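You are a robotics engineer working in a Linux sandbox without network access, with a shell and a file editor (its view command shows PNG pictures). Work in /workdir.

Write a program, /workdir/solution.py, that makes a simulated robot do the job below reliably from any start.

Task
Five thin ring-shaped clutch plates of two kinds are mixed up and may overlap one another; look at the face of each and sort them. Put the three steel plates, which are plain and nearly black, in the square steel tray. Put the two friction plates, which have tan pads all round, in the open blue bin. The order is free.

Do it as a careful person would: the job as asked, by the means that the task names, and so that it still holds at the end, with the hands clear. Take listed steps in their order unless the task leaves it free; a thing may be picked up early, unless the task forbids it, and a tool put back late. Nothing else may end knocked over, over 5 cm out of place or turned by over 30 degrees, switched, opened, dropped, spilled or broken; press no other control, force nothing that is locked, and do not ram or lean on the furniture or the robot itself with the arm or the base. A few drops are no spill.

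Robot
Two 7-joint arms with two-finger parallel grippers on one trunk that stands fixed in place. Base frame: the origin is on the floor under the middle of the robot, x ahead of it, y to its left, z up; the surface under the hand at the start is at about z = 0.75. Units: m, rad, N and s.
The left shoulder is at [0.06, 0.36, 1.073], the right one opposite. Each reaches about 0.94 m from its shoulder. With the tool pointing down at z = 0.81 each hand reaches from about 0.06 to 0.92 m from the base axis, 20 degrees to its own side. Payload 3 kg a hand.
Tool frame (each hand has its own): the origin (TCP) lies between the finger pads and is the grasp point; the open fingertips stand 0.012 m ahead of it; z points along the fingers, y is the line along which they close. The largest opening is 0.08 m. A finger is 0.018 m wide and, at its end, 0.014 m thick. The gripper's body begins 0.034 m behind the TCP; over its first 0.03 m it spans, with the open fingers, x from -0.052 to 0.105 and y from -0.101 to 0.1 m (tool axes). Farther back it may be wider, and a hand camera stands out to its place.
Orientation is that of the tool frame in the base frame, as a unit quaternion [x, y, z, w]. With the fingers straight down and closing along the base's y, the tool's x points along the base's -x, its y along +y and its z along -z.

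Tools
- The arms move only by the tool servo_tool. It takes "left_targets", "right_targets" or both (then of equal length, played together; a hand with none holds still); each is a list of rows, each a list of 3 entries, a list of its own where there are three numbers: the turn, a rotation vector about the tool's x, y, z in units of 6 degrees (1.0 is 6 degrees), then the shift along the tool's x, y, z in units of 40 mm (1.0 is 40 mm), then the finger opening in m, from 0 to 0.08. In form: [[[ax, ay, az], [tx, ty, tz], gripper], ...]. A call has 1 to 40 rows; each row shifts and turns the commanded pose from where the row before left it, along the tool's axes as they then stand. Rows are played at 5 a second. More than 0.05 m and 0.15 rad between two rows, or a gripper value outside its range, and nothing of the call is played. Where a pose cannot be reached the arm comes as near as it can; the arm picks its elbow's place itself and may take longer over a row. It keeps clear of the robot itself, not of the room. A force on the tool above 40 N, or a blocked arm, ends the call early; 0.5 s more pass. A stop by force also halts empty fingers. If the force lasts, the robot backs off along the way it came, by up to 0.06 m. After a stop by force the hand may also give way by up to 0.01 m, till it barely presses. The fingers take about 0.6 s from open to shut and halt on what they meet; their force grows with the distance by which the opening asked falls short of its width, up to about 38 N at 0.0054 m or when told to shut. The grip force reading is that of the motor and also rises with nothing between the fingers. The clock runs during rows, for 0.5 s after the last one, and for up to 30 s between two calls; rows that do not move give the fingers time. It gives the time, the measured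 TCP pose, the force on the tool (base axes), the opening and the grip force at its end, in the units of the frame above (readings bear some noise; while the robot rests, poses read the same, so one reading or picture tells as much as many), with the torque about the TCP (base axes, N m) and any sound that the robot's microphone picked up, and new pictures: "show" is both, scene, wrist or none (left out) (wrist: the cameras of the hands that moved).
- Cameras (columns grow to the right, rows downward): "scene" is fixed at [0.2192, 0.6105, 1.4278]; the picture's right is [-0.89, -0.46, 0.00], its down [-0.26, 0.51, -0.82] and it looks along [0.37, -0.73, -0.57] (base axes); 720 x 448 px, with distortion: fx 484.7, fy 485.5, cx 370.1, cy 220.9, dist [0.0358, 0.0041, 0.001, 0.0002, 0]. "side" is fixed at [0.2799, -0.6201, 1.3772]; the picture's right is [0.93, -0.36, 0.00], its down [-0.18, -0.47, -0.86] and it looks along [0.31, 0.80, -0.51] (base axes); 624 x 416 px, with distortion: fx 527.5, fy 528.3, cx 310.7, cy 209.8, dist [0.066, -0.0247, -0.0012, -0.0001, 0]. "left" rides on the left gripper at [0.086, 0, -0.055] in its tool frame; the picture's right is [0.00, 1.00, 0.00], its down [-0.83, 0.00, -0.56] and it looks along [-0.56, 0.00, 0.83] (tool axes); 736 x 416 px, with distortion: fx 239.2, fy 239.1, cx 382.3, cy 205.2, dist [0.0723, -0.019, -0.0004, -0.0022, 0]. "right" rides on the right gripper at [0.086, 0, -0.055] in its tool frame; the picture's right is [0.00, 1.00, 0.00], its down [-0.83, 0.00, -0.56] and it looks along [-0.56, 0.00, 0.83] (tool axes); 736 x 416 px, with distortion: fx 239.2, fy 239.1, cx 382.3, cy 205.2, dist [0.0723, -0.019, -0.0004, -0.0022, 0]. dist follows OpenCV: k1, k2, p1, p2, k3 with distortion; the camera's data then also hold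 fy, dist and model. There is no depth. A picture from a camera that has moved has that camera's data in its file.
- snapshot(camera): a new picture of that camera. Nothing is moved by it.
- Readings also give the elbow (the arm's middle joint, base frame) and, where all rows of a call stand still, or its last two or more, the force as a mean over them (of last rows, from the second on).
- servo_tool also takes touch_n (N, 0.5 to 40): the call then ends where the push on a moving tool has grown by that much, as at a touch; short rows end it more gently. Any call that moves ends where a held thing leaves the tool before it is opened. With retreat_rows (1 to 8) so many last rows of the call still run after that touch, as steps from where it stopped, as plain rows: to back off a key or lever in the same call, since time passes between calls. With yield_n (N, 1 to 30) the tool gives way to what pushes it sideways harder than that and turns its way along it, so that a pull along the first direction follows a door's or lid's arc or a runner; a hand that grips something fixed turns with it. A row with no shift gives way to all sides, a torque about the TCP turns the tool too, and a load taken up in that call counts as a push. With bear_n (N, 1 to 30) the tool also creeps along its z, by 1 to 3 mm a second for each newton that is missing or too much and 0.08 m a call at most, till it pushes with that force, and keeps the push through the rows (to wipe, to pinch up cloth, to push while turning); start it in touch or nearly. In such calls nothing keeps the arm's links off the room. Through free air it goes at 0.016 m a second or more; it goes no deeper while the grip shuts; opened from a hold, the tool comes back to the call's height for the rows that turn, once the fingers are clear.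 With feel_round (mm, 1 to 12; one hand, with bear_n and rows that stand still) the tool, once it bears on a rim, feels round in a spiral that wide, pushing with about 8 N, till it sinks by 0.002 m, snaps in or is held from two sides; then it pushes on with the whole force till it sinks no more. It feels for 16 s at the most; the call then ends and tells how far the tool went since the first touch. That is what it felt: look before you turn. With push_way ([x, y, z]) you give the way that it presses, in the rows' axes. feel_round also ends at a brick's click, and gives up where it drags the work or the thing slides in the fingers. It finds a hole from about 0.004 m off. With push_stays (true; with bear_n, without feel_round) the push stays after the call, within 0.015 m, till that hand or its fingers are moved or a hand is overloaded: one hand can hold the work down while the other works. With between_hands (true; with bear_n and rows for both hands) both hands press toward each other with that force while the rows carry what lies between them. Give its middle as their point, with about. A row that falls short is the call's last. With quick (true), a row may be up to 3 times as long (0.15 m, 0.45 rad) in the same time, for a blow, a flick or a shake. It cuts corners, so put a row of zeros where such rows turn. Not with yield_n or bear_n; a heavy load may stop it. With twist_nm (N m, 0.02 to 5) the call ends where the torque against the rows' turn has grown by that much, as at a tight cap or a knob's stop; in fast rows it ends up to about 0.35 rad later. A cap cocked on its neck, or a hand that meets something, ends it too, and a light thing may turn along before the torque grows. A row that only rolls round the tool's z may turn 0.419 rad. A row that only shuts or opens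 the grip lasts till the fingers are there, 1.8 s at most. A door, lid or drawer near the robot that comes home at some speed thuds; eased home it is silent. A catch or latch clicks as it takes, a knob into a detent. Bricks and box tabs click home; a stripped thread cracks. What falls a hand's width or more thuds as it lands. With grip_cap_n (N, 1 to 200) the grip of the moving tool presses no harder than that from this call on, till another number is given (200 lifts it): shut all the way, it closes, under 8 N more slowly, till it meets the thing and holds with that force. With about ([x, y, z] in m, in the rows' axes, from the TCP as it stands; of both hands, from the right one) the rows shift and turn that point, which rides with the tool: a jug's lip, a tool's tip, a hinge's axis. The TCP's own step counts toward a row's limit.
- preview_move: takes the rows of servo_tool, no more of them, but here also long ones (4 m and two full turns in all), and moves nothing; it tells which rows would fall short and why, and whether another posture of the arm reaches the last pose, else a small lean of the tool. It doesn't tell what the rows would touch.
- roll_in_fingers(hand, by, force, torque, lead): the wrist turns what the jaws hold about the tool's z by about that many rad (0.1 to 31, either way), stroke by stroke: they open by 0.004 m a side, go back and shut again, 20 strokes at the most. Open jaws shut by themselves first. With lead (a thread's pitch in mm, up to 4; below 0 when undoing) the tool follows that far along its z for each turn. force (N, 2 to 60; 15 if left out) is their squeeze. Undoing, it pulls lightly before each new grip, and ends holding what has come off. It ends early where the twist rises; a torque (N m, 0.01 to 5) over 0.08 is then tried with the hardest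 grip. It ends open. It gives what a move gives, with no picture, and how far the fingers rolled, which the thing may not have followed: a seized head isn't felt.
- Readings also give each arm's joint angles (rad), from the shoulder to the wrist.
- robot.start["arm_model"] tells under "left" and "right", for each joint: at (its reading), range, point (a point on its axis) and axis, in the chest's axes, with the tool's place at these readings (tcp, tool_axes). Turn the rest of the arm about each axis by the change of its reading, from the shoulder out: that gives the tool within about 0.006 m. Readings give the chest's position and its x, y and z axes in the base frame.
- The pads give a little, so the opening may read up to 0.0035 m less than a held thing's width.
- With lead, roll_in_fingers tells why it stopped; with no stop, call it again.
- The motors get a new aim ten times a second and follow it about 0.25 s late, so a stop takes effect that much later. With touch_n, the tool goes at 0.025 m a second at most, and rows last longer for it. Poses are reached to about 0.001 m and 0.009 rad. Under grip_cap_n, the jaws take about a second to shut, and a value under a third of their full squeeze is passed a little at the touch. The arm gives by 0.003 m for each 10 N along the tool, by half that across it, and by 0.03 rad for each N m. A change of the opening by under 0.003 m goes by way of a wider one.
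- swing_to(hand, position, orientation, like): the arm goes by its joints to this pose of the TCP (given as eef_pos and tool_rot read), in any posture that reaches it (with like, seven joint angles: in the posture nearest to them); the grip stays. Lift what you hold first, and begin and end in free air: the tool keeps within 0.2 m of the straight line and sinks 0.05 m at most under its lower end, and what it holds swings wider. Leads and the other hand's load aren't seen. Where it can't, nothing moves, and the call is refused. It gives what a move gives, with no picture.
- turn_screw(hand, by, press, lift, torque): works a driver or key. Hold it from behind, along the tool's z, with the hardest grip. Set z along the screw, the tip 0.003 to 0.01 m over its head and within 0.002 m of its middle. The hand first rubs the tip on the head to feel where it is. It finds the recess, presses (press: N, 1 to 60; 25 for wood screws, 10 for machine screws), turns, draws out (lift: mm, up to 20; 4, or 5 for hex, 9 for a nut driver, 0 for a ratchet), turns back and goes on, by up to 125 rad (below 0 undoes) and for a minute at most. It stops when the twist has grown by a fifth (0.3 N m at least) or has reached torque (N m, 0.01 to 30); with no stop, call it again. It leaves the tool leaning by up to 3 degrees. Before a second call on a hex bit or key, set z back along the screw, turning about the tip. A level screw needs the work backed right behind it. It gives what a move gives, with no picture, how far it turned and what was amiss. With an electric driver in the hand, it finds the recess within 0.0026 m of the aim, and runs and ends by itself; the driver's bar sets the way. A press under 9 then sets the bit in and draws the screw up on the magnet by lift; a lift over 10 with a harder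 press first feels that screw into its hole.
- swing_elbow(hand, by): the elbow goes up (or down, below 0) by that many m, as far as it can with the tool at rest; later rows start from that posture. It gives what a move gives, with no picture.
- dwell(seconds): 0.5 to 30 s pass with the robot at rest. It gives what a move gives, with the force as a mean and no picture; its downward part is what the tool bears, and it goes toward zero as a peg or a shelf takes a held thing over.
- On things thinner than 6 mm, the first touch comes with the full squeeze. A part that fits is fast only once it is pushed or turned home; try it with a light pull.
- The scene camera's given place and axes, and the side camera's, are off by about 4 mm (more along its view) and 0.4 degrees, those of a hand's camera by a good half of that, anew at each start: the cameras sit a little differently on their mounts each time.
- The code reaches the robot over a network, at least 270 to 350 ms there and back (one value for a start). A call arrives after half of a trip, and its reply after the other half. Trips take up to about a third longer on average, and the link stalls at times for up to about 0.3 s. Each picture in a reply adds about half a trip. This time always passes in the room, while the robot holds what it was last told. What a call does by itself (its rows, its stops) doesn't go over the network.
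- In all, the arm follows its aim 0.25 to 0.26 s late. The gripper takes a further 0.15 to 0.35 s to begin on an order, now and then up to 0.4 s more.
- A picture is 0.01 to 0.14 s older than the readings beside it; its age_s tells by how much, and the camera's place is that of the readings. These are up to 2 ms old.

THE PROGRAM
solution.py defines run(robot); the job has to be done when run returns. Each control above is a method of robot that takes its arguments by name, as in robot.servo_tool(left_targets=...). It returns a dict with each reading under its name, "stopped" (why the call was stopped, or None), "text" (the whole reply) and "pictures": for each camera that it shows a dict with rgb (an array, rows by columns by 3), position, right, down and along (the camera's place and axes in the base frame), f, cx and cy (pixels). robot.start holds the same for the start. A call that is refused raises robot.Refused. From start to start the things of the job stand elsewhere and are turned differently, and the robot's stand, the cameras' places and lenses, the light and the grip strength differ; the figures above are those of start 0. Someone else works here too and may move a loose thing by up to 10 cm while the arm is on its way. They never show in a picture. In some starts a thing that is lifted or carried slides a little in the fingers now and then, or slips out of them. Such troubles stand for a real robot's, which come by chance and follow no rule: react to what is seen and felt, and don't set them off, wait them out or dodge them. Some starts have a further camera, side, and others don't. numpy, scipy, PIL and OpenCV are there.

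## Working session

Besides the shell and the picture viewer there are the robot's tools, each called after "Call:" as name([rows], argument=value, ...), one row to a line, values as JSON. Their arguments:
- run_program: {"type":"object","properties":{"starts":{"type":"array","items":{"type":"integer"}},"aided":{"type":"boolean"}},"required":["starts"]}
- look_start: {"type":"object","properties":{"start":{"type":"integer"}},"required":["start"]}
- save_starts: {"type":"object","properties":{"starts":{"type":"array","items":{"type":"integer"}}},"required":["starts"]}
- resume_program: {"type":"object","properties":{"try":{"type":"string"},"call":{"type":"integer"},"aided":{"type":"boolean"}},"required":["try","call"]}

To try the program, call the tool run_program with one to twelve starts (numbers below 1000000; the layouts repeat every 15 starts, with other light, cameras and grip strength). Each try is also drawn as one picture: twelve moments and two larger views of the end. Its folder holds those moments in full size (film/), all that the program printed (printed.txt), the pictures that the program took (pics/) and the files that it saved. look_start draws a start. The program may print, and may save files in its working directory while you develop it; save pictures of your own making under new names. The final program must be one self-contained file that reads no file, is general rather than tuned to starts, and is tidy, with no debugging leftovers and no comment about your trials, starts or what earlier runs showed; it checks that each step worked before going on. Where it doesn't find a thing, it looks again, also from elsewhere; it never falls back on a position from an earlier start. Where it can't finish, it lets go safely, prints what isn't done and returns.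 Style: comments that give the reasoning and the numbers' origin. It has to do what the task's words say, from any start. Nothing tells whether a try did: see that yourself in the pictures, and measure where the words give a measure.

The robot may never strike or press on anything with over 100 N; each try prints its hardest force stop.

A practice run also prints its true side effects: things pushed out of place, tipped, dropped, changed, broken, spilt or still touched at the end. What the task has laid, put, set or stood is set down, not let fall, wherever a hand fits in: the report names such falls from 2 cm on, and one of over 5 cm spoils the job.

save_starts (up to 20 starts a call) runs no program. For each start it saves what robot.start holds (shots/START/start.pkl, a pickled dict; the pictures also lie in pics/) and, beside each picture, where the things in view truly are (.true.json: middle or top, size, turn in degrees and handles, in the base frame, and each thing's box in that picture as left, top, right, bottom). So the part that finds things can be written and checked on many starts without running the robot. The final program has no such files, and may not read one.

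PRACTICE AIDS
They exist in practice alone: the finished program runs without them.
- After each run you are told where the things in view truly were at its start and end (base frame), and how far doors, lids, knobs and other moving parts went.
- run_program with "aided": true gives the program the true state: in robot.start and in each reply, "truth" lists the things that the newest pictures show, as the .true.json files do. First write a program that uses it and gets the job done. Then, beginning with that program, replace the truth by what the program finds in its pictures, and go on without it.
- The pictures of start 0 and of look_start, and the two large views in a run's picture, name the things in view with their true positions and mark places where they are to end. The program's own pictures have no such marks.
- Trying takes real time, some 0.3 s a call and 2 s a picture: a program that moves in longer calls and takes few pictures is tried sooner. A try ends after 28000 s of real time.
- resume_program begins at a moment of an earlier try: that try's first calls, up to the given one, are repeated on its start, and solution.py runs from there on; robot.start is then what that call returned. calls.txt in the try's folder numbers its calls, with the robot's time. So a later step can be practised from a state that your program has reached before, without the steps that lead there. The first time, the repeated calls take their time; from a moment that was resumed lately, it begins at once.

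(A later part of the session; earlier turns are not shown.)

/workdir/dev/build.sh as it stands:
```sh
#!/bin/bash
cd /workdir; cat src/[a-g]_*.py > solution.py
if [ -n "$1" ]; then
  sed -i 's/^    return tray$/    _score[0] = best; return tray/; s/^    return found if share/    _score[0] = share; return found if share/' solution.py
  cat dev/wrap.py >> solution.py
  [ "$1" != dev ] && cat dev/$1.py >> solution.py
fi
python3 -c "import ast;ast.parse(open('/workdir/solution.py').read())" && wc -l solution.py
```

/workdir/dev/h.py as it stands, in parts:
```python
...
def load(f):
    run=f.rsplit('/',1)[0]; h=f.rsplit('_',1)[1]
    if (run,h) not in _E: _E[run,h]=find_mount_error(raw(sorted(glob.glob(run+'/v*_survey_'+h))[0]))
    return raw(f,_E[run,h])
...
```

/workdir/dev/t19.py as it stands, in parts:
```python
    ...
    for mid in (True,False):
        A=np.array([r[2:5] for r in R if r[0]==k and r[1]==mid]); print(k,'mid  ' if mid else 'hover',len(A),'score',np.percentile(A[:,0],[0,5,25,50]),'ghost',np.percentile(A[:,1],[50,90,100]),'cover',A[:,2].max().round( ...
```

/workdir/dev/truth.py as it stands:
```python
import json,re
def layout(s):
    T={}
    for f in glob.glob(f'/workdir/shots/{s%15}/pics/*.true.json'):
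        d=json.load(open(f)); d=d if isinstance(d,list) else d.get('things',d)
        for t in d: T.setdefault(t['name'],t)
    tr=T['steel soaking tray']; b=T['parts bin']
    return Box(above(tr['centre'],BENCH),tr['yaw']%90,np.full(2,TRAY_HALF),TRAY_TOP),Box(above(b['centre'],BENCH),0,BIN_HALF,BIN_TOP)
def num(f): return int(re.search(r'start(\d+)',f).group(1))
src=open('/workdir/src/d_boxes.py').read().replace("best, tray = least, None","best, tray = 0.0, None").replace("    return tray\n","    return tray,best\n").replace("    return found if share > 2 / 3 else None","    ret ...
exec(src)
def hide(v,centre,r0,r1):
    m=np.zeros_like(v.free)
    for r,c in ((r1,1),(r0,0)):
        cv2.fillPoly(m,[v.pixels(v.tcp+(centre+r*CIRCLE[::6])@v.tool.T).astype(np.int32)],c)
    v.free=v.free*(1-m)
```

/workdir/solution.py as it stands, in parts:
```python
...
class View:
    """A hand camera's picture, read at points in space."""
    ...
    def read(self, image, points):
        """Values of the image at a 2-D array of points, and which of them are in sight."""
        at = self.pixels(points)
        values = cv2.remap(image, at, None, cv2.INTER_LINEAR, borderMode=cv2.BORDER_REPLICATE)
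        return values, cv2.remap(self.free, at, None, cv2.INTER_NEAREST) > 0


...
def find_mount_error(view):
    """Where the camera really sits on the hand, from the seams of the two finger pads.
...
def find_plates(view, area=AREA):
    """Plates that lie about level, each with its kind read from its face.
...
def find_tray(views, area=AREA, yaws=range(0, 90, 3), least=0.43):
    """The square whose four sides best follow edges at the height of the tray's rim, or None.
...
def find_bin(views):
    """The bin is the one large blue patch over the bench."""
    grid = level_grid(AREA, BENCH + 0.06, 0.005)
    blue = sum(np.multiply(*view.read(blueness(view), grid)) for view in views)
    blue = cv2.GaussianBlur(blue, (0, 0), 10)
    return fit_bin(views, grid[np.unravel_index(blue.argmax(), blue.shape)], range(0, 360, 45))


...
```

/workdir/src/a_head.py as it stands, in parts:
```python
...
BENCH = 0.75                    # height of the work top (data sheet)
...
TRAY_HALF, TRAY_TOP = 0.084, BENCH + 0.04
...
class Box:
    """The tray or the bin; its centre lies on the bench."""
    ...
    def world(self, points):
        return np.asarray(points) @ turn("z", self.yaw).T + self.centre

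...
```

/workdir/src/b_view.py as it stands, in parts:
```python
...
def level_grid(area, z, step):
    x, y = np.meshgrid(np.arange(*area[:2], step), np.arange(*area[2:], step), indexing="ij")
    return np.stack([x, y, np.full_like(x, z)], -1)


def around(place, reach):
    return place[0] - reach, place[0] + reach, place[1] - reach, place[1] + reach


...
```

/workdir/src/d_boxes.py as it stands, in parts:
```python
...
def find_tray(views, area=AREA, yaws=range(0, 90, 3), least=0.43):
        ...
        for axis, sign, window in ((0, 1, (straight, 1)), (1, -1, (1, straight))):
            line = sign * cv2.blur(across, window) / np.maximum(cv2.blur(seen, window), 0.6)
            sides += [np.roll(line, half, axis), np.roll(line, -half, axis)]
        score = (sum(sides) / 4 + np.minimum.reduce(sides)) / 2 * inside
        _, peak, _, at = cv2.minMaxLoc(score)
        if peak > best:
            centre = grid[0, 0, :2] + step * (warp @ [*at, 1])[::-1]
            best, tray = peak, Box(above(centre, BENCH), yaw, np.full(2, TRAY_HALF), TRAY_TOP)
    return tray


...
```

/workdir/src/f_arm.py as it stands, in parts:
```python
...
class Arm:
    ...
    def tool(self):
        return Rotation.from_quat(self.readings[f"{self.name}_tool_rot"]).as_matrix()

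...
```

```bash
cd /workdir && sed -e "2s/.*/exec(open('\/workdir\/src\/c_plates.py').read())/" -e "s/'cover',A\[:,2\].max().round(2))/'cover',np.sort(A[:,2])[-4:].round(2))/" dev/t19.py > dev/t20.py && time python3 dev/t20.py; cat dev/h.py; cat dev/wrap.py
```

```text
0 mid   31 score [0.69 0.69 0.7  0.73] ghost [0. 0. 0.] cover [0. 0. 0. 0.]
0 hover 31 score [0.7  0.73 0.79 0.82] ghost [0. 0. 0.] cover [0. 0. 0. 0.]
1 mid   31 score [0.84 0.86 0.88 0.89] ghost [0. 0. 0.] cover [0.12 0.12 0.13 0.14]
1 hover 31 score [0.74 0.8  0.81 0.83] ghost [0. 0. 0.] cover [0.   0.1  0.11 0.13]
2 mid   31 score [0.66 0.69 0.72 0.74] ghost [0. 0. 0.] cover [0. 0. 0. 0.]
2 hover 31 score [0.76 0.77 0.79 0.82] ghost [0. 0. 0.] cover [0. 0. 0. 0.]
3 mid   31 score [0.84 0.86 0.88 0.88] ghost [0. 0. 0.] cover [0. 0. 0. 0.]
3 hover 31 score [0.78 0.81 0.86 0.87] ghost [0. 0. 0.] cover [0. 0. 0. 0.]
4 mid   31 score [0.86 0.9  0.92 0.95] ghost [0. 0. 0.] cover [0. 0. 0. 0.]
4 hover 31 score [0.88 0.89 0.92 0.96] ghost [0. 0. 0.] cover [0. 0. 0. 0.]
import pickle,glob,sys
exec(''.join(open(f).read() for f in sorted(glob.glob('/workdir/src/[a-g]_*.py'))))
np.set_printoptions(precision=2,suppress=True,linewidth=170)
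_E={}
def raw(f,e=(0,0,0)):
    d=pickle.load(open(f,'rb')); L=d['last']; h=d['cam']
    v=View(d['pic'],np.array(L[h+'_eef_pos']),Rotation.from_quat(L[h+'_tool_rot']).as_matrix(),L[h+'_grip_width'],e)
    v.truth=d['truth']; v.f=f[-36:]; return v
def load(f):
    run=f.rsplit('/',1)[0]; h=f.rsplit('_',1)[1]
    if (run,h) not in _E: _E[run,h]=find_mount_error(raw(sorted(glob.glob(run+'/v*_survey_'+h))[0]))
    return raw(f,_E[run,h])
def files(*tags):
    return sorted(f for t in tags for f in glob.glob(f'/workdir/runs/00[79]_*/v*_{t}_*.pkl') if f.endswith(('left.pkl','right.pkl')))
KIND={'steel clutch plate':STEEL,'worn friction plate':FRICTION}
def thing(v,n):
    t=[t for t in v.truth if t['name']==n]; return t[0] if t else None


# ---- dev only
import pickle, time as _t
_L = []
def _log(*a):
    _L.append(' '.join(map(str, a))); open('log.txt', 'w').write('\n'.join(_L) + '\n')
_play, _look, _n = Arm.play, Arm.look, [0]
import sys as _s
def _where():
    f = _s._getframe(2); names = []
    while f and f.f_code.co_name != 'run':
        if f.f_code.co_name not in ('glide', 'go', '<listcomp>'): names.append(f.f_code.co_name)
        f = f.f_back
    return names[0] if names else ''
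def play(self, rows, **o):
    r = _play(self, rows, **o); R = self.readings; h = self.name
    _log(R['clock'], _where(), h[0], len(rows), self.tcp, 'w', self.width, 'f', R[h + '_finger_force'], 'F', R[h + '_contact_force'], (r or '')[:90])
    return r
def look(self):
    robot = self.robot
    class P:
        def snapshot(s, **k):
            s.r = robot.snapshot(**k); return s.r
    self.robot = p = P()
    try: v = _look(self)
    finally: self.robot = robot
    tag = _where().replace('_', '')
    pickle.dump({'pic': p.r['pictures'][self.name], 'cam': self.name, 'last': {k: x for k, x in self.readings.items() if k not in ('pictures', 'truth')}, 'truth': p.r.get('truth')}, open(f'v{_n[0]:02d}_{tag}_{self.name}.pkl', 'wb'))
    _log('LOOK', _n[0], tag); _n[0] += 1
    return v
Arm.play, Arm.look = play, look
def _spy(name, show):
    f = globals()[name]
    def g(*a, **k):
        r = f(*a, **k); _log('  ', name, show(r)); return r
    globals()[name] = g
_score = [0]
_box = lambda r: (r.centre[:2].round(4) if r else None, round(float(r.yaw), 1) if r else None, round(float(_score[0]), 2))
_spy('find_tray', _box); _spy('fit_bin', _box)
_spy('find_plates', lambda r: ' '.join(f'{p.kind[0]}({p.centre[0]:.3f},{p.centre[1]:.3f}){p.score:.2f}c{p.cover:.1f}' for p in sorted(r, key=lambda p: p.centre[1])))
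_spy('grasps', lambda r: r[:5])
_spy('route_round', lambda r: [(t[:2].round(3).tolist(), y) for t, y in r])
real	0m12.850s
user	0m22.514s
sys	0m1.913s
```

```bash
cd /workdir && dev/build.sh && grep -n -i -E "_score|pickle|truth|open\(|trial|start [0-9]|debug" solution.py; awk 'length>118{print FILENAME": "FNR": "length}' solution.py; python3 -m pyflakes solution.py 2>&1 | head; python3 - <<'E'
import ast,re
s=open('/workdir/solution.py').read()
t=ast.parse(s)
names=set()
for n in ast.walk(t):
    if isinstance(n,(ast.FunctionDef,ast.ClassDef)): names.add(n.name)
    if isinstance(n,ast.Name) and isinstance(n.ctx,ast.Store): names.add(n.id)
    if isinstance(n,ast.Attribute) and isinstance(n.ctx,ast.Store): names.add(n.attr)
print([n for n in names if len(re.findall(r'\b'+n+r'\b',s))<2])
E
cat > dev/t21.py <<'E'
exec(open('/workdir/dev/h.py').read())
import copy
fs=sorted(glob.glob('/workdir/runs/021_start50/v*.pkl'))
rng=np.random.default_rng(0)
for f in [fs[0],fs[2],fs[3],fs[10]]:
    d=pickle.load(open(f,'rb')); L=d['last']; h=d['cam']
    for name,img in (('black',np.zeros((416,736,3),np.uint8)),('white',np.full((416,736,3),255,np.uint8)),('noise',rng.integers(0,255,(416,736,3)).astype(np.uint8)),('blue',np.tile(np.uint8([20,40,200]),(416,736,1)))):
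        p=dict(d['pic']); p['rgb']=img
        v=View(p,np.array(L[h+'_eef_pos']),Rotation.from_quat(L[h+'_tool_rot']).as_matrix(),L[h+'_grip_width'])
        print(f[-24:],name,find_mount_error(v),len(find_plates(v)),find_tray([v]) is not None,find_bin([v]) is not None)
E
python3 dev/t21.py
```

```text
890 solution.py
python3.13: No module named pyflakes
[]
rt50/v00_survey_left.pkl black [0. 0. 0.] 0 False False
rt50/v00_survey_left.pkl white [0. 0. 0.] 0 False False
rt50/v00_survey_left.pkl noise [0. 0. 0.] 0 False False
rt50/v00_survey_left.pkl blue [0. 0. 0.] 0 False True
tart50/v02_pick_left.pkl black [0. 0. 0.] 0 False False
tart50/v02_pick_left.pkl white [0. 0. 0.] 0 False False
tart50/v02_pick_left.pkl noise [0. 0. 0.] 0 False False
tart50/v02_pick_left.pkl blue [0. 0. 0.] 0 False True
tart50/v03_pick_left.pkl black [0. 0. 0.] 0 False False
tart50/v03_pick_left.pkl white [0. 0. 0.] 0 False False
tart50/v03_pick_left.pkl noise [0. 0. 0.] 0 False False
tart50/v03_pick_left.pkl blue [0. 0. 0.] 0 False False
0/v10_layinbin_right.pkl black [0. 0. 0.] 0 False False
0/v10_layinbin_right.pkl white [0. 0. 0.] 0 False False
0/v10_layinbin_right.pkl noise [0. 0. 0.] 0 False False
0/v10_layinbin_right.pkl blue [0. 0. 0.] 0 False True
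```

Call:
run_program(starts=[53,54,55,56,57,58,59,60,61,62,63,64], aided=false)

```text
start 53: the program ran to its end; ended at 314 s after 145 calls; force stops 0; side effects: none; picture: runs/023_start53/film.png
truly, at the start (base frame, m): steel clutch plate middle [0.499, -0.06, 0.754], turned -90.0 degrees; steel soaking tray middle [0.554, 0.335, 0.77], turned 69.0 degrees; worn friction plate middle [0.499, -0.01, 0.754], turned -90.0 degrees; parts bin middle [0.665, -0.081, 0.812], turned 0.0 degrees; steel clutch plate middle [0.499, 0.04, 0.754], turned -90.0 degrees; worn friction plate middle [0.499, 0.09, 0.753], turned -90.0 degrees; steel clutch plate middle [0.499, 0.14, 0.751], turned -90.0 degrees; wire brush middle [0.515, -0.37, 0.77], turned 88.0 degrees; blue plastic scraper middle [0.624, -0.344, 0.761], turned 85.0 degrees; oil spinner cup middle [0.835, -0.056, 0.76], turned -90.0 degrees
truly, at the end (base frame, m): steel clutch plate middle [0.549, 0.348, 0.755], turned -60.0 degrees; steel soaking tray middle [0.555, 0.334, 0.77], turned 69.0 degrees; worn friction plate middle [0.659, -0.12, 0.755], turned -8.0 degrees; parts bin middle [0.665, -0.081, 0.812], turned 0.0 degrees; steel clutch plate middle [0.54, 0.329, 0.757], turned -60.0 degrees; worn friction plate middle [0.659, -0.114, 0.758], turned -9.0 degrees; steel clutch plate middle [0.562, 0.32, 0.759], turned -78.0 degrees; wire brush middle [0.515, -0.37, 0.77], turned 88.0 degrees; blue plastic scraper middle [0.624, -0.344, 0.761], turned 85.0 degrees
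The steel plates are in the tray.
The friction plates are in the bin.

start 54: the program ran to its end; ended at 321 s after 145 calls; force stops 0; side effects: none; picture: runs/023_start54/film.png
truly, at the start (base frame, m): steel clutch plate middle [0.499, -0.11, 0.754], turned -90.0 degrees; steel soaking tray middle [0.693, 0.181, 0.77], turned 96.0 degrees; worn friction plate middle [0.499, -0.06, 0.754], turned -90.0 degrees; parts bin middle [0.665, -0.131, 0.812], turned 0.0 degrees; steel clutch plate middle [0.499, -0.01, 0.754], turned -90.0 degrees; worn friction plate middle [0.499, 0.04, 0.753], turned -90.0 degrees; steel clutch plate middle [0.499, 0.09, 0.751], turned -90.0 degrees; low round stool middle [0.816, 0.403, 0.833], turned -90.0 degrees; small nut middle [0.854, 0.243, 0.752], turned -80.0 degrees; wire brush middle [0.515, -0.42, 0.77], turned 88.0 degrees
truly, at the end (base frame, m): steel clutch plate middle [0.704, 0.191, 0.755], turned -45.0 degrees; steel soaking tray middle [0.693, 0.181, 0.77], turned 96.0 degrees; worn friction plate middle [0.66, -0.164, 0.755], turned -8.0 degrees; parts bin middle [0.665, -0.131, 0.812], turned 0.0 degrees; steel clutch plate middle [0.68, 0.188, 0.757], turned 0.0 degrees; worn friction plate middle [0.663, -0.181, 0.758], turned -10.0 degrees; steel clutch plate middle [0.685, 0.167, 0.759], turned -137.0 degrees; wire brush middle [0.515, -0.42, 0.77], turned 88.0 degrees; blue plastic scraper middle [0.624, -0.394, 0.761], turned 85.0 degrees; low round stool middle [0.816, 0.403, 0.833], turned -90.0 degrees
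The steel plates are in the tray.
The friction plates are in the bin.

start 55: the program ran to its end; ended at 317 s after 145 calls; force stops 0; side effects: none; picture: runs/023_start55/film.png
truly, at the start (base frame, m): steel clutch plate middle [0.549, -0.16, 0.754], turned -90.0 degrees; steel soaking tray middle [0.622, 0.233, 0.77], turned 42.0 degrees; worn friction plate middle [0.549, -0.11, 0.754], turned -90.0 degrees; parts bin middle [0.715, -0.181, 0.812], turned 0.0 degrees; steel clutch plate middle [0.549, -0.06, 0.754], turned -90.0 degrees; worn friction plate middle [0.549, -0.01, 0.753], turned -90.0 degrees; steel clutch plate middle [0.549, 0.04, 0.751], turned -90.0 degrees; wire brush middle [0.565, -0.47, 0.77], turned 88.0 degrees
truly, at the end (base frame, m): steel clutch plate middle [0.623, 0.247, 0.755], turned -90.0 degrees; steel soaking tray middle [0.622, 0.233, 0.77], turned 42.0 degrees; worn friction plate middle [0.709, -0.22, 0.755], turned -9.0 degrees; parts bin middle [0.715, -0.181, 0.812], turned 0.0 degrees; steel clutch plate middle [0.607, 0.231, 0.757], turned -90.0 degrees; worn friction plate middle [0.706, -0.207, 0.758], turned -8.0 degrees; steel clutch plate middle [0.623, 0.215, 0.759], turned -91.0 degrees; wire brush middle [0.565, -0.47, 0.77], turned 88.0 degrees
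The steel plates are in the tray.
The friction plates are in the bin.

start 56: the program ran to its end; ended at 317 s after 142 calls; force stops 0; side effects: none; picture: runs/023_start56/film.png
truly, at the start (base frame, m): steel clutch plate middle [0.499, -0.16, 0.754], turned -90.0 degrees; steel soaking tray middle [0.715, 0.1, 0.77], turned -169.0 degrees; worn friction plate middle [0.499, -0.11, 0.754], turned -90.0 degrees; parts bin middle [0.665, -0.181, 0.812], turned 0.0 degrees; steel clutch plate middle [0.499, -0.06, 0.754], turned -90.0 degrees; worn friction plate middle [0.499, -0.01, 0.753], turned -90.0 degrees; steel clutch plate middle [0.499, 0.04, 0.751], turned -90.0 degrees; wire brush middle [0.515, -0.47, 0.77], turned 88.0 degrees; blue plastic scraper middle [0.624, -0.444, 0.761], turned 85.0 degrees
truly, at the end (base frame, m): steel clutch plate middle [0.725, 0.115, 0.755], turned -119.0 degrees; steel soaking tray middle [0.715, 0.1, 0.77], turned -169.0 degrees; worn friction plate middle [0.658, -0.215, 0.755], turned -8.0 degrees; parts bin middle [0.665, -0.181, 0.812], turned 0.0 degrees; steel clutch plate middle [0.705, 0.111, 0.757], turned -30.0 degrees; worn friction plate middle [0.668, -0.233, 0.758], turned -10.0 degrees; steel clutch plate middle [0.708, 0.088, 0.759], turned -137.0 degrees; low round stool middle [0.816, 0.353, 0.833], turned -90.0 degrees; wire brush middle [0.515, -0.47, 0.77], turned 88.0 degrees
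The steel plates are in the tray.
The friction plates are in the bin.

start 57: the program ran to its end; ended at 314 s after 144 calls; force stops 0; side effects: none; picture: runs/023_start57/film.png
truly, at the start (base frame, m): steel clutch plate middle [0.549, -0.11, 0.754], turned -90.0 degrees; steel soaking tray middle [0.723, 0.154, 0.77], turned 174.0 degrees; worn friction plate middle [0.549, -0.06, 0.754], turned -90.0 degrees; parts bin middle [0.715, -0.131, 0.812], turned 0.0 degrees; steel clutch plate middle [0.549, -0.01, 0.754], turned -90.0 degrees; worn friction plate middle [0.549, 0.04, 0.753], turned -90.0 degrees; steel clutch plate middle [0.549, 0.09, 0.751], turned -90.0 degrees; wire brush middle [0.565, -0.42, 0.77], turned 88.0 degrees; blue plastic scraper middle [0.674, -0.394, 0.761], turned 85.0 degrees; low round stool middle [0.866, 0.403, 0.833], turned -90.0 degrees
truly, at the end (base frame, m): steel clutch plate middle [0.711, 0.165, 0.755], turned -45.0 degrees; steel soaking tray middle [0.722, 0.155, 0.77], turned 174.0 degrees; worn friction plate middle [0.707, -0.166, 0.755], turned -11.0 degrees; parts bin middle [0.715, -0.131, 0.812], turned 0.0 degrees; steel clutch plate middle [0.712, 0.145, 0.757], turned -149.0 degrees; worn friction plate middle [0.721, -0.184, 0.758], turned -11.0 degrees; steel clutch plate middle [0.734, 0.139, 0.759], turned -136.0 degrees; wire brush middle [0.565, -0.42, 0.77], turned 88.0 degrees; blue plastic scraper middle [0.674, -0.394, 0.761], turned 85.0 degrees
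The steel plates are in the tray.
The friction plates are in the bin.

start 58: the program ran to its end; ended at 406 s after 189 calls; force stops 0; side effects: none; picture: runs/023_start58/film.png
truly, at the start (base frame, m): steel clutch plate middle [0.549, -0.11, 0.754], turned -90.0 degrees; steel soaking tray middle [0.744, 0.183, 0.77], turned -168.0 degrees; worn friction plate middle [0.549, -0.06, 0.754], turned -90.0 degrees; parts bin middle [0.715, -0.131, 0.812], turned 0.0 degrees; steel clutch plate middle [0.549, -0.01, 0.754], turned -90.0 degrees; worn friction plate middle [0.549, 0.04, 0.753], turned -90.0 degrees; steel clutch plate middle [0.549, 0.09, 0.751], turned -90.0 degrees; wire brush middle [0.565, -0.42, 0.77], turned 88.0 degrees
truly, at the end (base frame, m): steel clutch plate middle [0.729, 0.189, 0.755], turned -119.0 degrees; steel soaking tray middle [0.745, 0.183, 0.77], turned -168.0 degrees; worn friction plate middle [0.709, -0.17, 0.755], turned -14.0 degrees; parts bin middle [0.715, -0.131, 0.812], turned 0.0 degrees; steel clutch plate middle [0.549, -0.007, 0.754], turned -89.0 degrees; worn friction plate middle [0.549, 0.04, 0.753], turned -90.0 degrees; steel clutch plate middle [0.549, 0.09, 0.751], turned -90.0 degrees; wire brush middle [0.565, -0.42, 0.77], turned 88.0 degrees; blue plastic scraper middle [0.674, -0.394, 0.761], turned 85.0 degrees
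Starting over: the tray is not where it was
Starting over: the left hand met something on its way down
Starting over: the left hand met something on its way down
Starting over: the left hand met something on its way down
Not done: 2 steel plate(s) not seen in the tray.
Not done: 1 friction plate(s) not seen in the bin.

start 59: the program ran to its end; ended at 387 s after 174 calls; force stops 0; side effects: none; picture: runs/023_start59/film.png
truly, at the start (base frame, m): steel clutch plate middle [0.599, -0.06, 0.754], turned -90.0 degrees; steel soaking tray middle [0.763, 0.241, 0.77], turned 0.0 degrees; worn friction plate middle [0.599, -0.01, 0.754], turned -90.0 degrees; parts bin middle [0.765, -0.081, 0.812], turned 0.0 degrees; steel clutch plate middle [0.599, 0.04, 0.754], turned -90.0 degrees; worn friction plate middle [0.599, 0.09, 0.753], turned -90.0 degrees; steel clutch plate middle [0.599, 0.14, 0.751], turned -90.0 degrees; wire brush middle [0.615, -0.37, 0.77], turned 88.0 degrees; blue plastic scraper middle [0.724, -0.344, 0.761], turned 85.0 degrees
truly, at the end (base frame, m): steel clutch plate middle [0.773, 0.252, 0.755], turned -45.0 degrees; steel soaking tray middle [0.763, 0.241, 0.77], turned 0.0 degrees; worn friction plate middle [0.759, -0.119, 0.755], turned -8.0 degrees; parts bin middle [0.765, -0.081, 0.812], turned 0.0 degrees; steel clutch plate middle [0.75, 0.252, 0.757], turned -135.0 degrees; worn friction plate middle [0.761, -0.11, 0.758], turned -9.0 degrees; steel clutch plate middle [0.754, 0.229, 0.759], turned -135.0 degrees; wire brush middle [0.615, -0.37, 0.77], turned 88.0 degrees; blue plastic scraper middle [0.724, -0.344, 0.761], turned 85.0 degrees
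Starting over: the tray is not where it was
The steel plates are in the tray.
The friction plates are in the bin.

start 60: the program ran to its end; ended at 305 s after 143 calls; force stops 0; side effects: none; picture: runs/023_start60/film.png
truly, at the start (base frame, m): steel clutch plate middle [0.499, -0.06, 0.754], turned -90.0 degrees; steel soaking tray middle [0.662, 0.175, 0.77], turned -7.0 degrees; worn friction plate middle [0.499, -0.01, 0.754], turned -90.0 degrees; parts bin middle [0.665, -0.081, 0.812], turned 0.0 degrees; steel clutch plate middle [0.499, 0.04, 0.754], turned -90.0 degrees; worn friction plate middle [0.499, 0.09, 0.753], turned -90.0 degrees; steel clutch plate middle [0.499, 0.14, 0.751], turned -90.0 degrees; wire brush middle [0.515, -0.37, 0.77], turned 88.0 degrees; blue plastic scraper middle [0.624, -0.344, 0.761], turned 85.0 degrees
truly, at the end (base frame, m): steel clutch plate middle [0.653, 0.19, 0.755], turned -45.0 degrees; steel soaking tray middle [0.663, 0.174, 0.77], turned -7.0 degrees; worn friction plate middle [0.663, -0.119, 0.755], turned -7.0 degrees; parts bin middle [0.665, -0.081, 0.812], turned 0.0 degrees; steel clutch plate middle [0.649, 0.168, 0.757], turned -150.0 degrees; worn friction plate middle [0.658, -0.107, 0.758], turned -8.0 degrees; steel clutch plate middle [0.671, 0.166, 0.759], turned -60.0 degrees; wire brush middle [0.515, -0.37, 0.77], turned 88.0 degrees; blue plastic scraper middle [0.624, -0.344, 0.761], turned 85.0 degrees
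The steel plates are in the tray.
The friction plates are in the bin.

start 61: the program ran to its end; ended at 321 s after 143 calls; force stops 0; side effects: none; picture: runs/023_start61/film.png
truly, at the start (base frame, m): steel clutch plate middle [0.499, -0.16, 0.754], turned -90.0 degrees; steel soaking tray middle [0.687, 0.078, 0.77], turned -180.0 degrees; worn friction plate middle [0.499, -0.11, 0.754], turned -90.0 degrees; parts bin middle [0.665, -0.181, 0.812], turned 0.0 degrees; steel clutch plate middle [0.499, -0.06, 0.754], turned -90.0 degrees; worn friction plate middle [0.499, -0.01, 0.753], turned -90.0 degrees; steel clutch plate middle [0.499, 0.04, 0.751], turned -90.0 degrees; low round stool middle [0.815, 0.353, 0.833], turned -90.0 degrees; wire brush middle [0.515, -0.47, 0.77], turned 88.0 degrees; small nut middle [0.854, 0.193, 0.752], turned -80.0 degrees
truly, at the end (base frame, m): steel clutch plate middle [0.698, 0.088, 0.755], turned -45.0 degrees; steel soaking tray middle [0.687, 0.078, 0.77], turned -180.0 degrees; worn friction plate middle [0.657, -0.215, 0.755], turned -9.0 degrees; parts bin middle [0.665, -0.181, 0.812], turned 0.0 degrees; steel clutch plate middle [0.675, 0.089, 0.757], turned -135.0 degrees; worn friction plate middle [0.663, -0.236, 0.758], turned -9.0 degrees; steel clutch plate middle [0.675, 0.067, 0.759], turned -138.0 degrees; low round stool middle [0.815, 0.353, 0.833], turned -90.0 degrees; wire brush middle [0.515, -0.47, 0.77], turned 88.0 degrees
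The steel plates are in the tray.
The friction plates are in the bin.

start 62: the program ran to its end; ended at 327 s after 153 calls; force stops 0; side effects: none; picture: runs/023_start62/film.png
truly, at the start (base frame, m): steel clutch plate middle [0.499, -0.11, 0.754], turned -90.0 degrees; steel soaking tray middle [0.72, 0.167, 0.77], turned -97.0 degrees; worn friction plate middle [0.499, -0.06, 0.754], turned -90.0 degrees; parts bin middle [0.665, -0.131, 0.812], turned 0.0 degrees; steel clutch plate middle [0.499, -0.01, 0.754], turned -90.0 degrees; worn friction plate middle [0.499, 0.04, 0.753], turned -90.0 degrees; steel clutch plate middle [0.499, 0.09, 0.751], turned -90.0 degrees; wire brush middle [0.515, -0.42, 0.77], turned 88.0 degrees; blue plastic scraper middle [0.624, -0.394, 0.761], turned 85.0 degrees
truly, at the end (base frame, m): steel clutch plate middle [0.713, 0.179, 0.755], turned -45.0 degrees; steel soaking tray middle [0.721, 0.166, 0.77], turned -97.0 degrees; worn friction plate middle [0.661, -0.163, 0.755], turned -8.0 degrees; parts bin middle [0.665, -0.131, 0.812], turned 0.0 degrees; steel clutch plate middle [0.707, 0.158, 0.757], turned -150.0 degrees; worn friction plate middle [0.665, -0.179, 0.758], turned -7.0 degrees; steel clutch plate middle [0.733, 0.152, 0.759], turned -61.0 degrees; wire brush middle [0.515, -0.42, 0.77], turned 88.0 degrees; blue plastic scraper middle [0.624, -0.394, 0.761], turned 85.0 degrees; low round stool middle [0.816, 0.403, 0.833], turned -90.0 degrees
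The steel plates are in the tray.
The friction plates are in the bin.

start 63: the program ran to its end; ended at 324 s after 148 calls; force stops 0; side effects: none; picture: runs/023_start63/film.png
truly, at the start (base frame, m): steel clutch plate middle [0.549, -0.06, 0.754], turned -90.0 degrees; steel soaking tray middle [0.618, 0.316, 0.77], turned 140.0 degrees; worn friction plate middle [0.549, -0.01, 0.754], turned -90.0 degrees; parts bin middle [0.715, -0.081, 0.812], turned 0.0 degrees; steel clutch plate middle [0.549, 0.04, 0.754], turned -90.0 degrees; worn friction plate middle [0.549, 0.09, 0.753], turned -90.0 degrees; steel clutch plate middle [0.549, 0.14, 0.751], turned -90.0 degrees
truly, at the end (base frame, m): steel clutch plate middle [0.619, 0.33, 0.755], turned -75.0 degrees; steel soaking tray middle [0.618, 0.315, 0.77], turned 140.0 degrees; worn friction plate middle [0.707, -0.122, 0.755], turned -9.0 degrees; parts bin middle [0.715, -0.081, 0.812], turned 0.0 degrees; steel clutch plate middle [0.603, 0.315, 0.757], turned -91.0 degrees; worn friction plate middle [0.711, -0.111, 0.758], turned -7.0 degrees; steel clutch plate middle [0.621, 0.298, 0.759], turned -104.0 degrees; wire brush middle [0.565, -0.37, 0.77], turned 88.0 degrees; blue plastic scraper middle [0.674, -0.344, 0.761], turned 85.0 degrees
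The steel plates are in the tray.
The friction plates are in the bin.

start 64: the program ran to its end; ended at 319 s after 143 calls; force stops 0; side effects: none; picture: runs/023_start64/film.png
truly, at the start (base frame, m): steel clutch plate middle [0.499, -0.06, 0.754], turned -90.0 degrees; steel soaking tray middle [0.716, 0.198, 0.77], turned 19.0 degrees; worn friction plate middle [0.499, -0.01, 0.754], turned -90.0 degrees; parts bin middle [0.665, -0.081, 0.812], turned 0.0 degrees; steel clutch plate middle [0.499, 0.04, 0.754], turned -90.0 degrees; worn friction plate middle [0.499, 0.09, 0.753], turned -90.0 degrees; steel clutch plate middle [0.499, 0.14, 0.751], turned -90.0 degrees; wire brush middle [0.515, -0.37, 0.77], turned 88.0 degrees; blue plastic scraper middle [0.624, -0.344, 0.761], turned 85.0 degrees; oil spinner cup middle [0.835, -0.056, 0.76], turned -90.0 degrees; low round stool middle [0.816, 0.453, 0.833], turned -90.0 degrees; used clutch spring middle [0.838, -0.007, 0.762], turned -123.0 degrees; clutch lifter plate middle [0.882, -0.034, 0.774], turned -112.0 degrees
truly, at the end (base frame, m): steel clutch plate middle [0.722, 0.213, 0.755], turned -30.0 degrees; steel soaking tray middle [0.716, 0.198, 0.77], turned 19.0 degrees; worn friction plate middle [0.655, -0.115, 0.755], turned -9.0 degrees; parts bin middle [0.665, -0.081, 0.812], turned 0.0 degrees; steel clutch plate middle [0.701, 0.206, 0.757], turned -120.0 degrees; worn friction plate middle [0.661, -0.13, 0.758], turned -10.0 degrees; steel clutch plate middle [0.708, 0.183, 0.759], turned -121.0 degrees; wire brush middle [0.515, -0.37, 0.77], turned 88.0 degrees; blue plastic scraper middle [0.624, -0.344, 0.761], turned 85.0 degrees
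The steel plates are in the tray.
The friction plates are in the bin.
```

View /workdir/runs/023_start58/film.png

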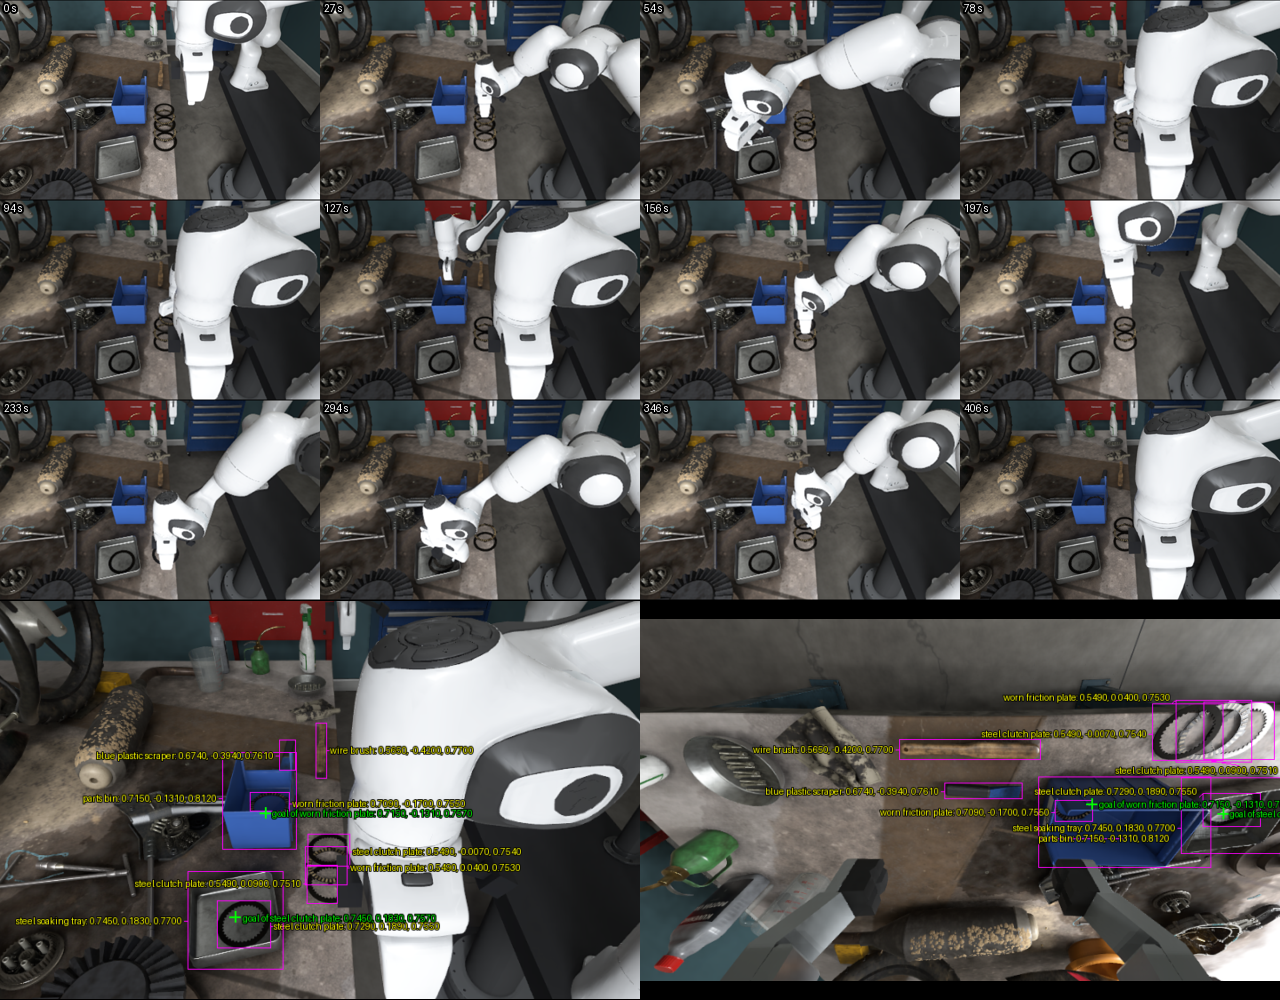

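```bash
cd /workdir && ls runs/023_start58 runs/023_start58/pics | head -80; cut -c1-220 runs/023_start58/calls.txt | sed -n '60,190p'
```

```text
runs/023_start58:
calls.txt
film
film.png
pics
printed.txt
solution.py

runs/023_start58/pics:
000_left.json
000_left.png
000_right.json
000_right.png
000_scene.json
000_scene.png
000_side.json
000_side.png
003_left.json
003_left.png
004_right.json
004_right.png
009_left.json
009_left.png
013_left.json
013_left.png
026_left.json
026_left.png
033_left.json
033_left.png
037_left.json
037_left.png
038_right.json
038_right.png
043_right.json
043_right.png
047_right.json
047_right.png
066_right.json
066_right.png
078_right.json
078_right.png
081_left.json
081_left.png
082_right.json
082_right.png
087_left.json
087_left.png
091_left.json
091_left.png
102_left.json
102_left.png
115_left.json
115_left.png
116_right.json
116_right.png
121_left.json
121_left.png
124_left.json
124_left.png
149_left.json
149_left.png
150_right.json
150_right.png
155_left.json
155_left.png
158_left.json
158_left.png
184_left.json
184_left.png
185_right.json
185_right.png
190_left.json
190_left.png
193_left.json
193_left.png
217_left.json
217_left.png
218_right.json
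218_right.png
221_left.json
60 127.2 s snapshot
61 130.0 s servo_tool
62 132.4 s servo_tool
63 132.7 s snapshot
64 133.2 s snapshot
65 139.3 s servo_tool
66 139.6 s preview_move
67 142.1 s servo_tool
68 142.4 s snapshot
69 145.1 s servo_tool
70 146.9 s servo_tool
71 147.2 s snapshot
72 150.4 s servo_tool
73 154.6 s servo_tool
74 156.5 s servo_tool
75 158.3 s servo_tool
76 159.5 s servo_tool
77 160.5 s servo_tool
78 163.3 s servo_tool
79 166.3 s servo_tool
80 166.6 s snapshot
81 167.8 s servo_tool
82 170.8 s servo_tool
83 173.5 s servo_tool
84 174.5 s servo_tool
85 175.7 s servo_tool
86 181.1 s servo_tool
87 182.7 s servo_tool
88 185.7 s servo_tool
89 188.3 s servo_tool
90 190.7 s servo_tool
91 190.9 s snapshot
92 191.4 s snapshot
93 197.4 s servo_tool
94 197.7 s preview_move
95 200.2 s servo_tool
96 200.5 s snapshot
97 202.7 s servo_tool
98 204.5 s servo_tool
99 204.8 s snapshot
100 208.0 s servo_tool
101 212.2 s servo_tool
102 214.2 s servo_tool
103 216.0 s servo_tool
104 217.3 s servo_tool
105 218.2 s servo_tool
106 221.0 s servo_tool
107 224.0 s servo_tool
108 227.9 s servo_tool
109 229.4 s servo_tool
110 230.3 s servo_tool
111 233.3 s servo_tool
112 236.1 s servo_tool
113 237.1 s servo_tool
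114 238.3 s servo_tool
115 243.3 s servo_tool
116 245.4 s servo_tool
117 248.4 s servo_tool
118 251.0 s servo_tool
119 253.6 s servo_tool
120 253.8 s snapshot
121 254.3 s snapshot
122 260.2 s servo_tool
123 260.5 s preview_move
124 263.1 s servo_tool
125 263.4 s snapshot
126 266.2 s servo_tool
127 268.0 s servo_tool
128 268.3 s snapshot
129 271.5 s servo_tool
130 272.4 s servo_tool
131 273.4 s servo_tool
132 277.4 s servo_tool
133 279.4 s servo_tool
134 281.2 s servo_tool
135 282.4 s servo_tool
136 284.6 s servo_tool
137 287.4 s servo_tool
138 290.4 s servo_tool
139 294.1 s servo_tool
140 295.6 s servo_tool
141 296.6 s servo_tool
142 299.6 s servo_tool
143 302.4 s servo_tool
144 304.6 s servo_tool
145 305.8 s servo_tool
146 311.0 s servo_tool
147 312.8 s servo_tool
148 315.8 s servo_tool
149 318.4 s servo_tool
150 320.8 s servo_tool
151 321.1 s snapshot
152 321.5 s snapshot
153 327.3 s servo_tool
154 327.6 s preview_move
155 330.3 s servo_tool
156 330.6 s snapshot
157 333.4 s servo_tool
158 335.1 s servo_tool
159 335.4 s snapshot
160 338.6 s servo_tool
161 342.8 s servo_tool
162 344.6 s servo_tool
163 346.4 s servo_tool
164 347.6 s servo_tool
165 349.8 s servo_tool
166 352.7 s servo_tool
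167 355.7 s servo_tool
168 359.3 s servo_tool
169 360.8 s servo_tool
170 361.8 s servo_tool
171 364.8 s servo_tool
172 367.6 s servo_tool
173 369.8 s servo_tool
174 370.9 s servo_tool
175 376.2 s servo_tool
176 377.6 s servo_tool
177 380.6 s servo_tool
178 383.2 s servo_tool
179 385.6 s servo_tool
180 385.9 s snapshot
181 386.3 s snapshot
182 391.8 s servo_tool
183 394.4 s servo_tool
184 394.7 s snapshot
185 398.1 s servo_tool
186 399.1 s servo_tool
187 402.3 s servo_tool
188 402.6 s snapshot
189 406.0 s servo_tool
```

```bash
cd /workdir/runs/023_start58/pics && python3 - <<'E'
from PIL import Image
fs=['003_left','026_left','033_left','081_left','102_left','115_left']
W=Image.new('RGB',(736*2,416*3))
for i,f in enumerate(fs): W.paste(Image.open(f+'.png').convert('RGB'),(736*(i%2),416*(i//2)))
W.save('/workdir/dev/m58.png')
E
cat 102_left.json; echo; cat 026_left.json; echo; cat 081_left.json
```

```text
{"position": [0.6641, 0.1117, 0.8637], "right": [-0.8653, 0.5011, 0.0019], "down": [0.4151, 0.7147, 0.563], "along": [0.2807, 0.488, -0.8265], "f": 239.2, "cx": 382.3, "cy": 205.2, "fy": 239.1, "dist": [0.0723, -0.019, -0.0004, -0.0022, 0], "model": "radial", "age_s": 0.129}
{"position": [0.654, 0.232, 0.8643], "right": [0.496, 0.8683, 0.0031], "down": [0.7193, -0.4128, 0.5586], "along": [0.4864, -0.2749, -0.8294], "f": 239.2, "cx": 382.3, "cy": 205.2, "fy": 239.1, "dist": [0.0723, -0.019, -0.0004, -0.0022, 0], "model": "radial", "age_s": 0.131}
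{"position": [0.4737, 0.2007, 1.1864], "right": [0.0022, 1.0, 0.005], "down": [0.8986, -0.0041, 0.4388], "along": [0.4388, 0.0035, -0.8985], "f": 239.2, "cx": 382.3, "cy": 205.2, "fy": 239.1, "dist": [0.0723, -0.019, -0.0004, -0.0022, 0], "model": "radial", "age_s": 0.135}
```

View /workdir/dev/m58.png

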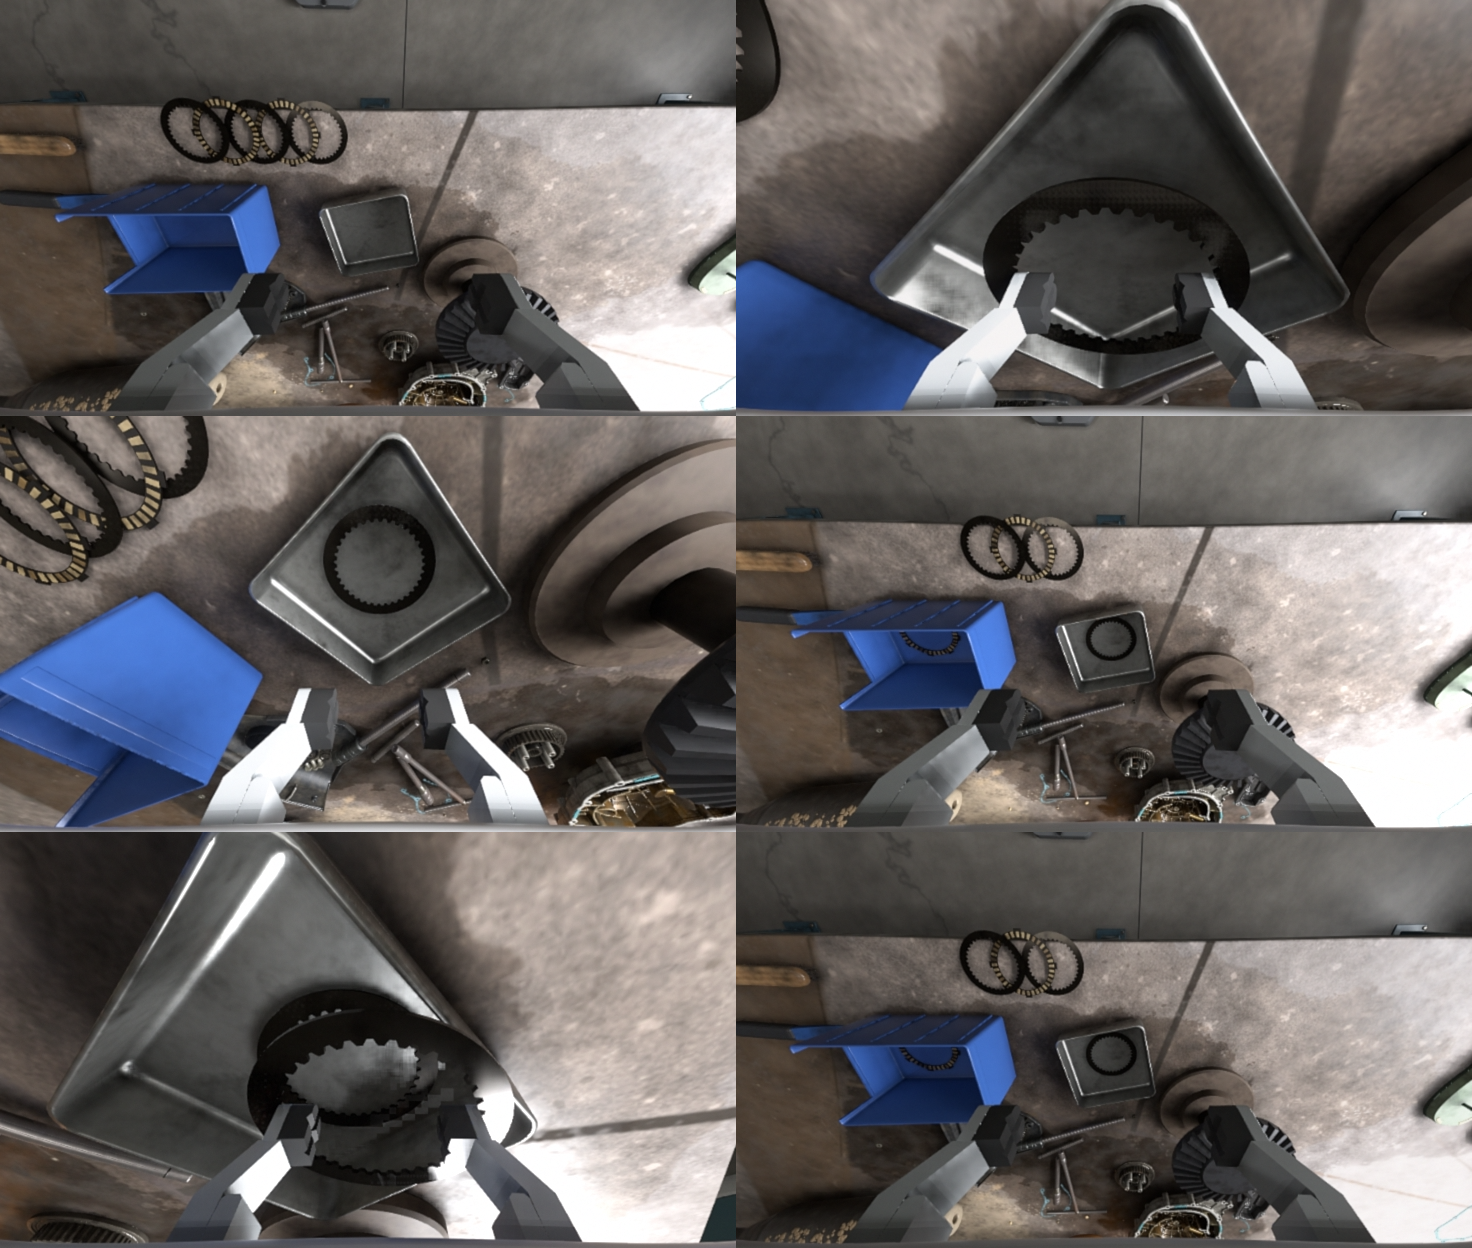

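```bash
cd /workdir && cat > dev/pic.py <<'E'
# views from the pics/ of a clean run
import json,os,re
from PIL import Image
CAM=np.array([[0,1,0],[-0.83,0,-0.56],[-0.56,0,0.83]]); CAM=CAM/np.linalg.norm(CAM,axis=1)[:,None]
def pview(f,opening=0.08,e=(0,0,0)):
    j=json.load(open(f[:-4]+'.json')); j['rgb']=np.asarray(Image.open(f).convert('RGB'))
    A=np.array([j['right'],j['down'],j['along']]); tool=Rotation.from_matrix(A.T@CAM).as_matrix()
    tcp=np.array(j['position'])-tool@[0.086,0,-0.055]
    v=View(j,tcp,tool,opening,e); v.f=f; return v
def surveys(run):
    fs=sorted(f for f in glob.glob(run+'/pics/*.png') if not os.path.basename(f).startswith('000'))
    out=[];E={}
    for a,b in zip(fs,fs[1:]):
        if a.endswith('left.png') and b.endswith('right.png') and int(os.path.basename(b)[:3])==int(os.path.basename(a)[:3])+1:
            if not E: E={0:find_mount_error(pview(a)),1:find_mount_error(pview(b))}
            out.append([pview(a,e=E[0]),pview(b,e=E[1])])
    return out,E
E
cat > dev/t22.py <<'E'
exec(open('/workdir/dev/h.py').read()); exec(open('/workdir/dev/pic.py').read())
_s=[0]
exec(open('/workdir/src/d_boxes.py').read().replace('    return tray\n','    _s[0]=best; return tray\n'))
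for s in (58,59):
    S,E=surveys(f'/workdir/runs/023_start{s}'); print(s,E)
    for vs in S:
        o=[]
        for w in (vs,vs[:1],vs[1:]):
            t=find_tray(w,least=0.2); o.append(f'{t.centre[0]:.3f} {t.centre[1]:.3f} {t.yaw:2d} {_s[0]:.2f}' if t else 'none')
        print(vs[0].f[-12:],' | '.join(o))
E
python3 dev/t22.py
```

```text
58 {0: array([ 0.,  0., -0.]), 1: array([-0.,  0.,  0.])}
003_left.png 0.719 0.175  9 0.73 | 0.719 0.175  9 0.78 | 0.747 0.185 12 0.80
037_left.png 0.719 0.177  9 0.73 | 0.719 0.175  9 0.78 | 0.747 0.185 12 0.82
081_left.png 0.719 0.175  9 0.73 | 0.719 0.175  9 0.77 | 0.747 0.185 12 0.82
115_left.png 0.719 0.175  9 0.72 | 0.719 0.175  9 0.78 | 0.747 0.185 12 0.80
149_left.png 0.745 0.182 12 0.73 | 0.719 0.175  9 0.78 | 0.747 0.185 12 0.83
184_left.png 0.747 0.183 12 0.73 | 0.721 0.175  9 0.78 | 0.749 0.185 12 0.84
217_left.png 0.719 0.175  9 0.73 | 0.719 0.175  9 0.78 | 0.747 0.185 12 0.82
59 {0: array([-0.,  0., -0.]), 1: array([-0.,  0., -0.])}
003_left.png 0.764 0.239  0 0.67 | 0.742 0.237  0 0.73 | 0.767 0.243 87 0.82
042_left.png 0.764 0.241  0 0.70 | 0.742 0.237  0 0.68 | 0.764 0.243  0 0.87
117_left.png 0.762 0.239  0 0.74 | 0.740 0.237  0 0.72 | 0.767 0.243 87 0.91
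147_left.png 0.764 0.239  0 0.69 | 0.742 0.237  0 0.74 | 0.765 0.243 87 0.78
183_left.png 0.764 0.239  0 0.73 | 0.764 0.237  0 0.74 | 0.766 0.241  0 0.75
211_left.png 0.764 0.241  0 0.73 | 0.740 0.237  0 0.73 | 0.765 0.243 87 0.79
```

```bash
cd /workdir && cat > dev/t23.py <<'E'
exec(open('/workdir/dev/h.py').read()); exec(open('/workdir/dev/pic.py').read())
rows=[]
for s,true,ghost in ((58,(0.745,0.183,12),(0.719,0.175,9)),(59,(0.763,0.241,0),(0.742,0.237,0))):
    S,E=surveys(f'/workdir/runs/023_start{s}'); row=[]
    for v in S[2]:
        g=level_grid(around(true,0.14),TRAY_TOP-0.005,0.0007)
        im=v.read(v.rgb,g)[0].astype(np.uint8).copy(); im2=im.copy()
        for (x,y,a),col in ((true,(0,255,0)),(ghost,(255,0,0))):
            b=Box(np.array([x,y,BENCH]),a,np.full(2,TRAY_HALF),TRAY_TOP)
            c=b.world(np.array([[1,1,0],[1,-1,0],[-1,-1,0],[-1,1,0]])*TRAY_HALF)
            cv2.polylines(im2,[((c[:,:2]-g[0,0,:2])/0.0007)[:,::-1].astype(np.int32)],True,col,1)
        row+= [im[:400,:400],im2[:400,:400]]
    rows.append(np.hstack(row))
Image.fromarray(np.vstack(rows)).save('/workdir/dev/m58b.png')
E
python3 dev/t23.py
```

```text
(no output)
```

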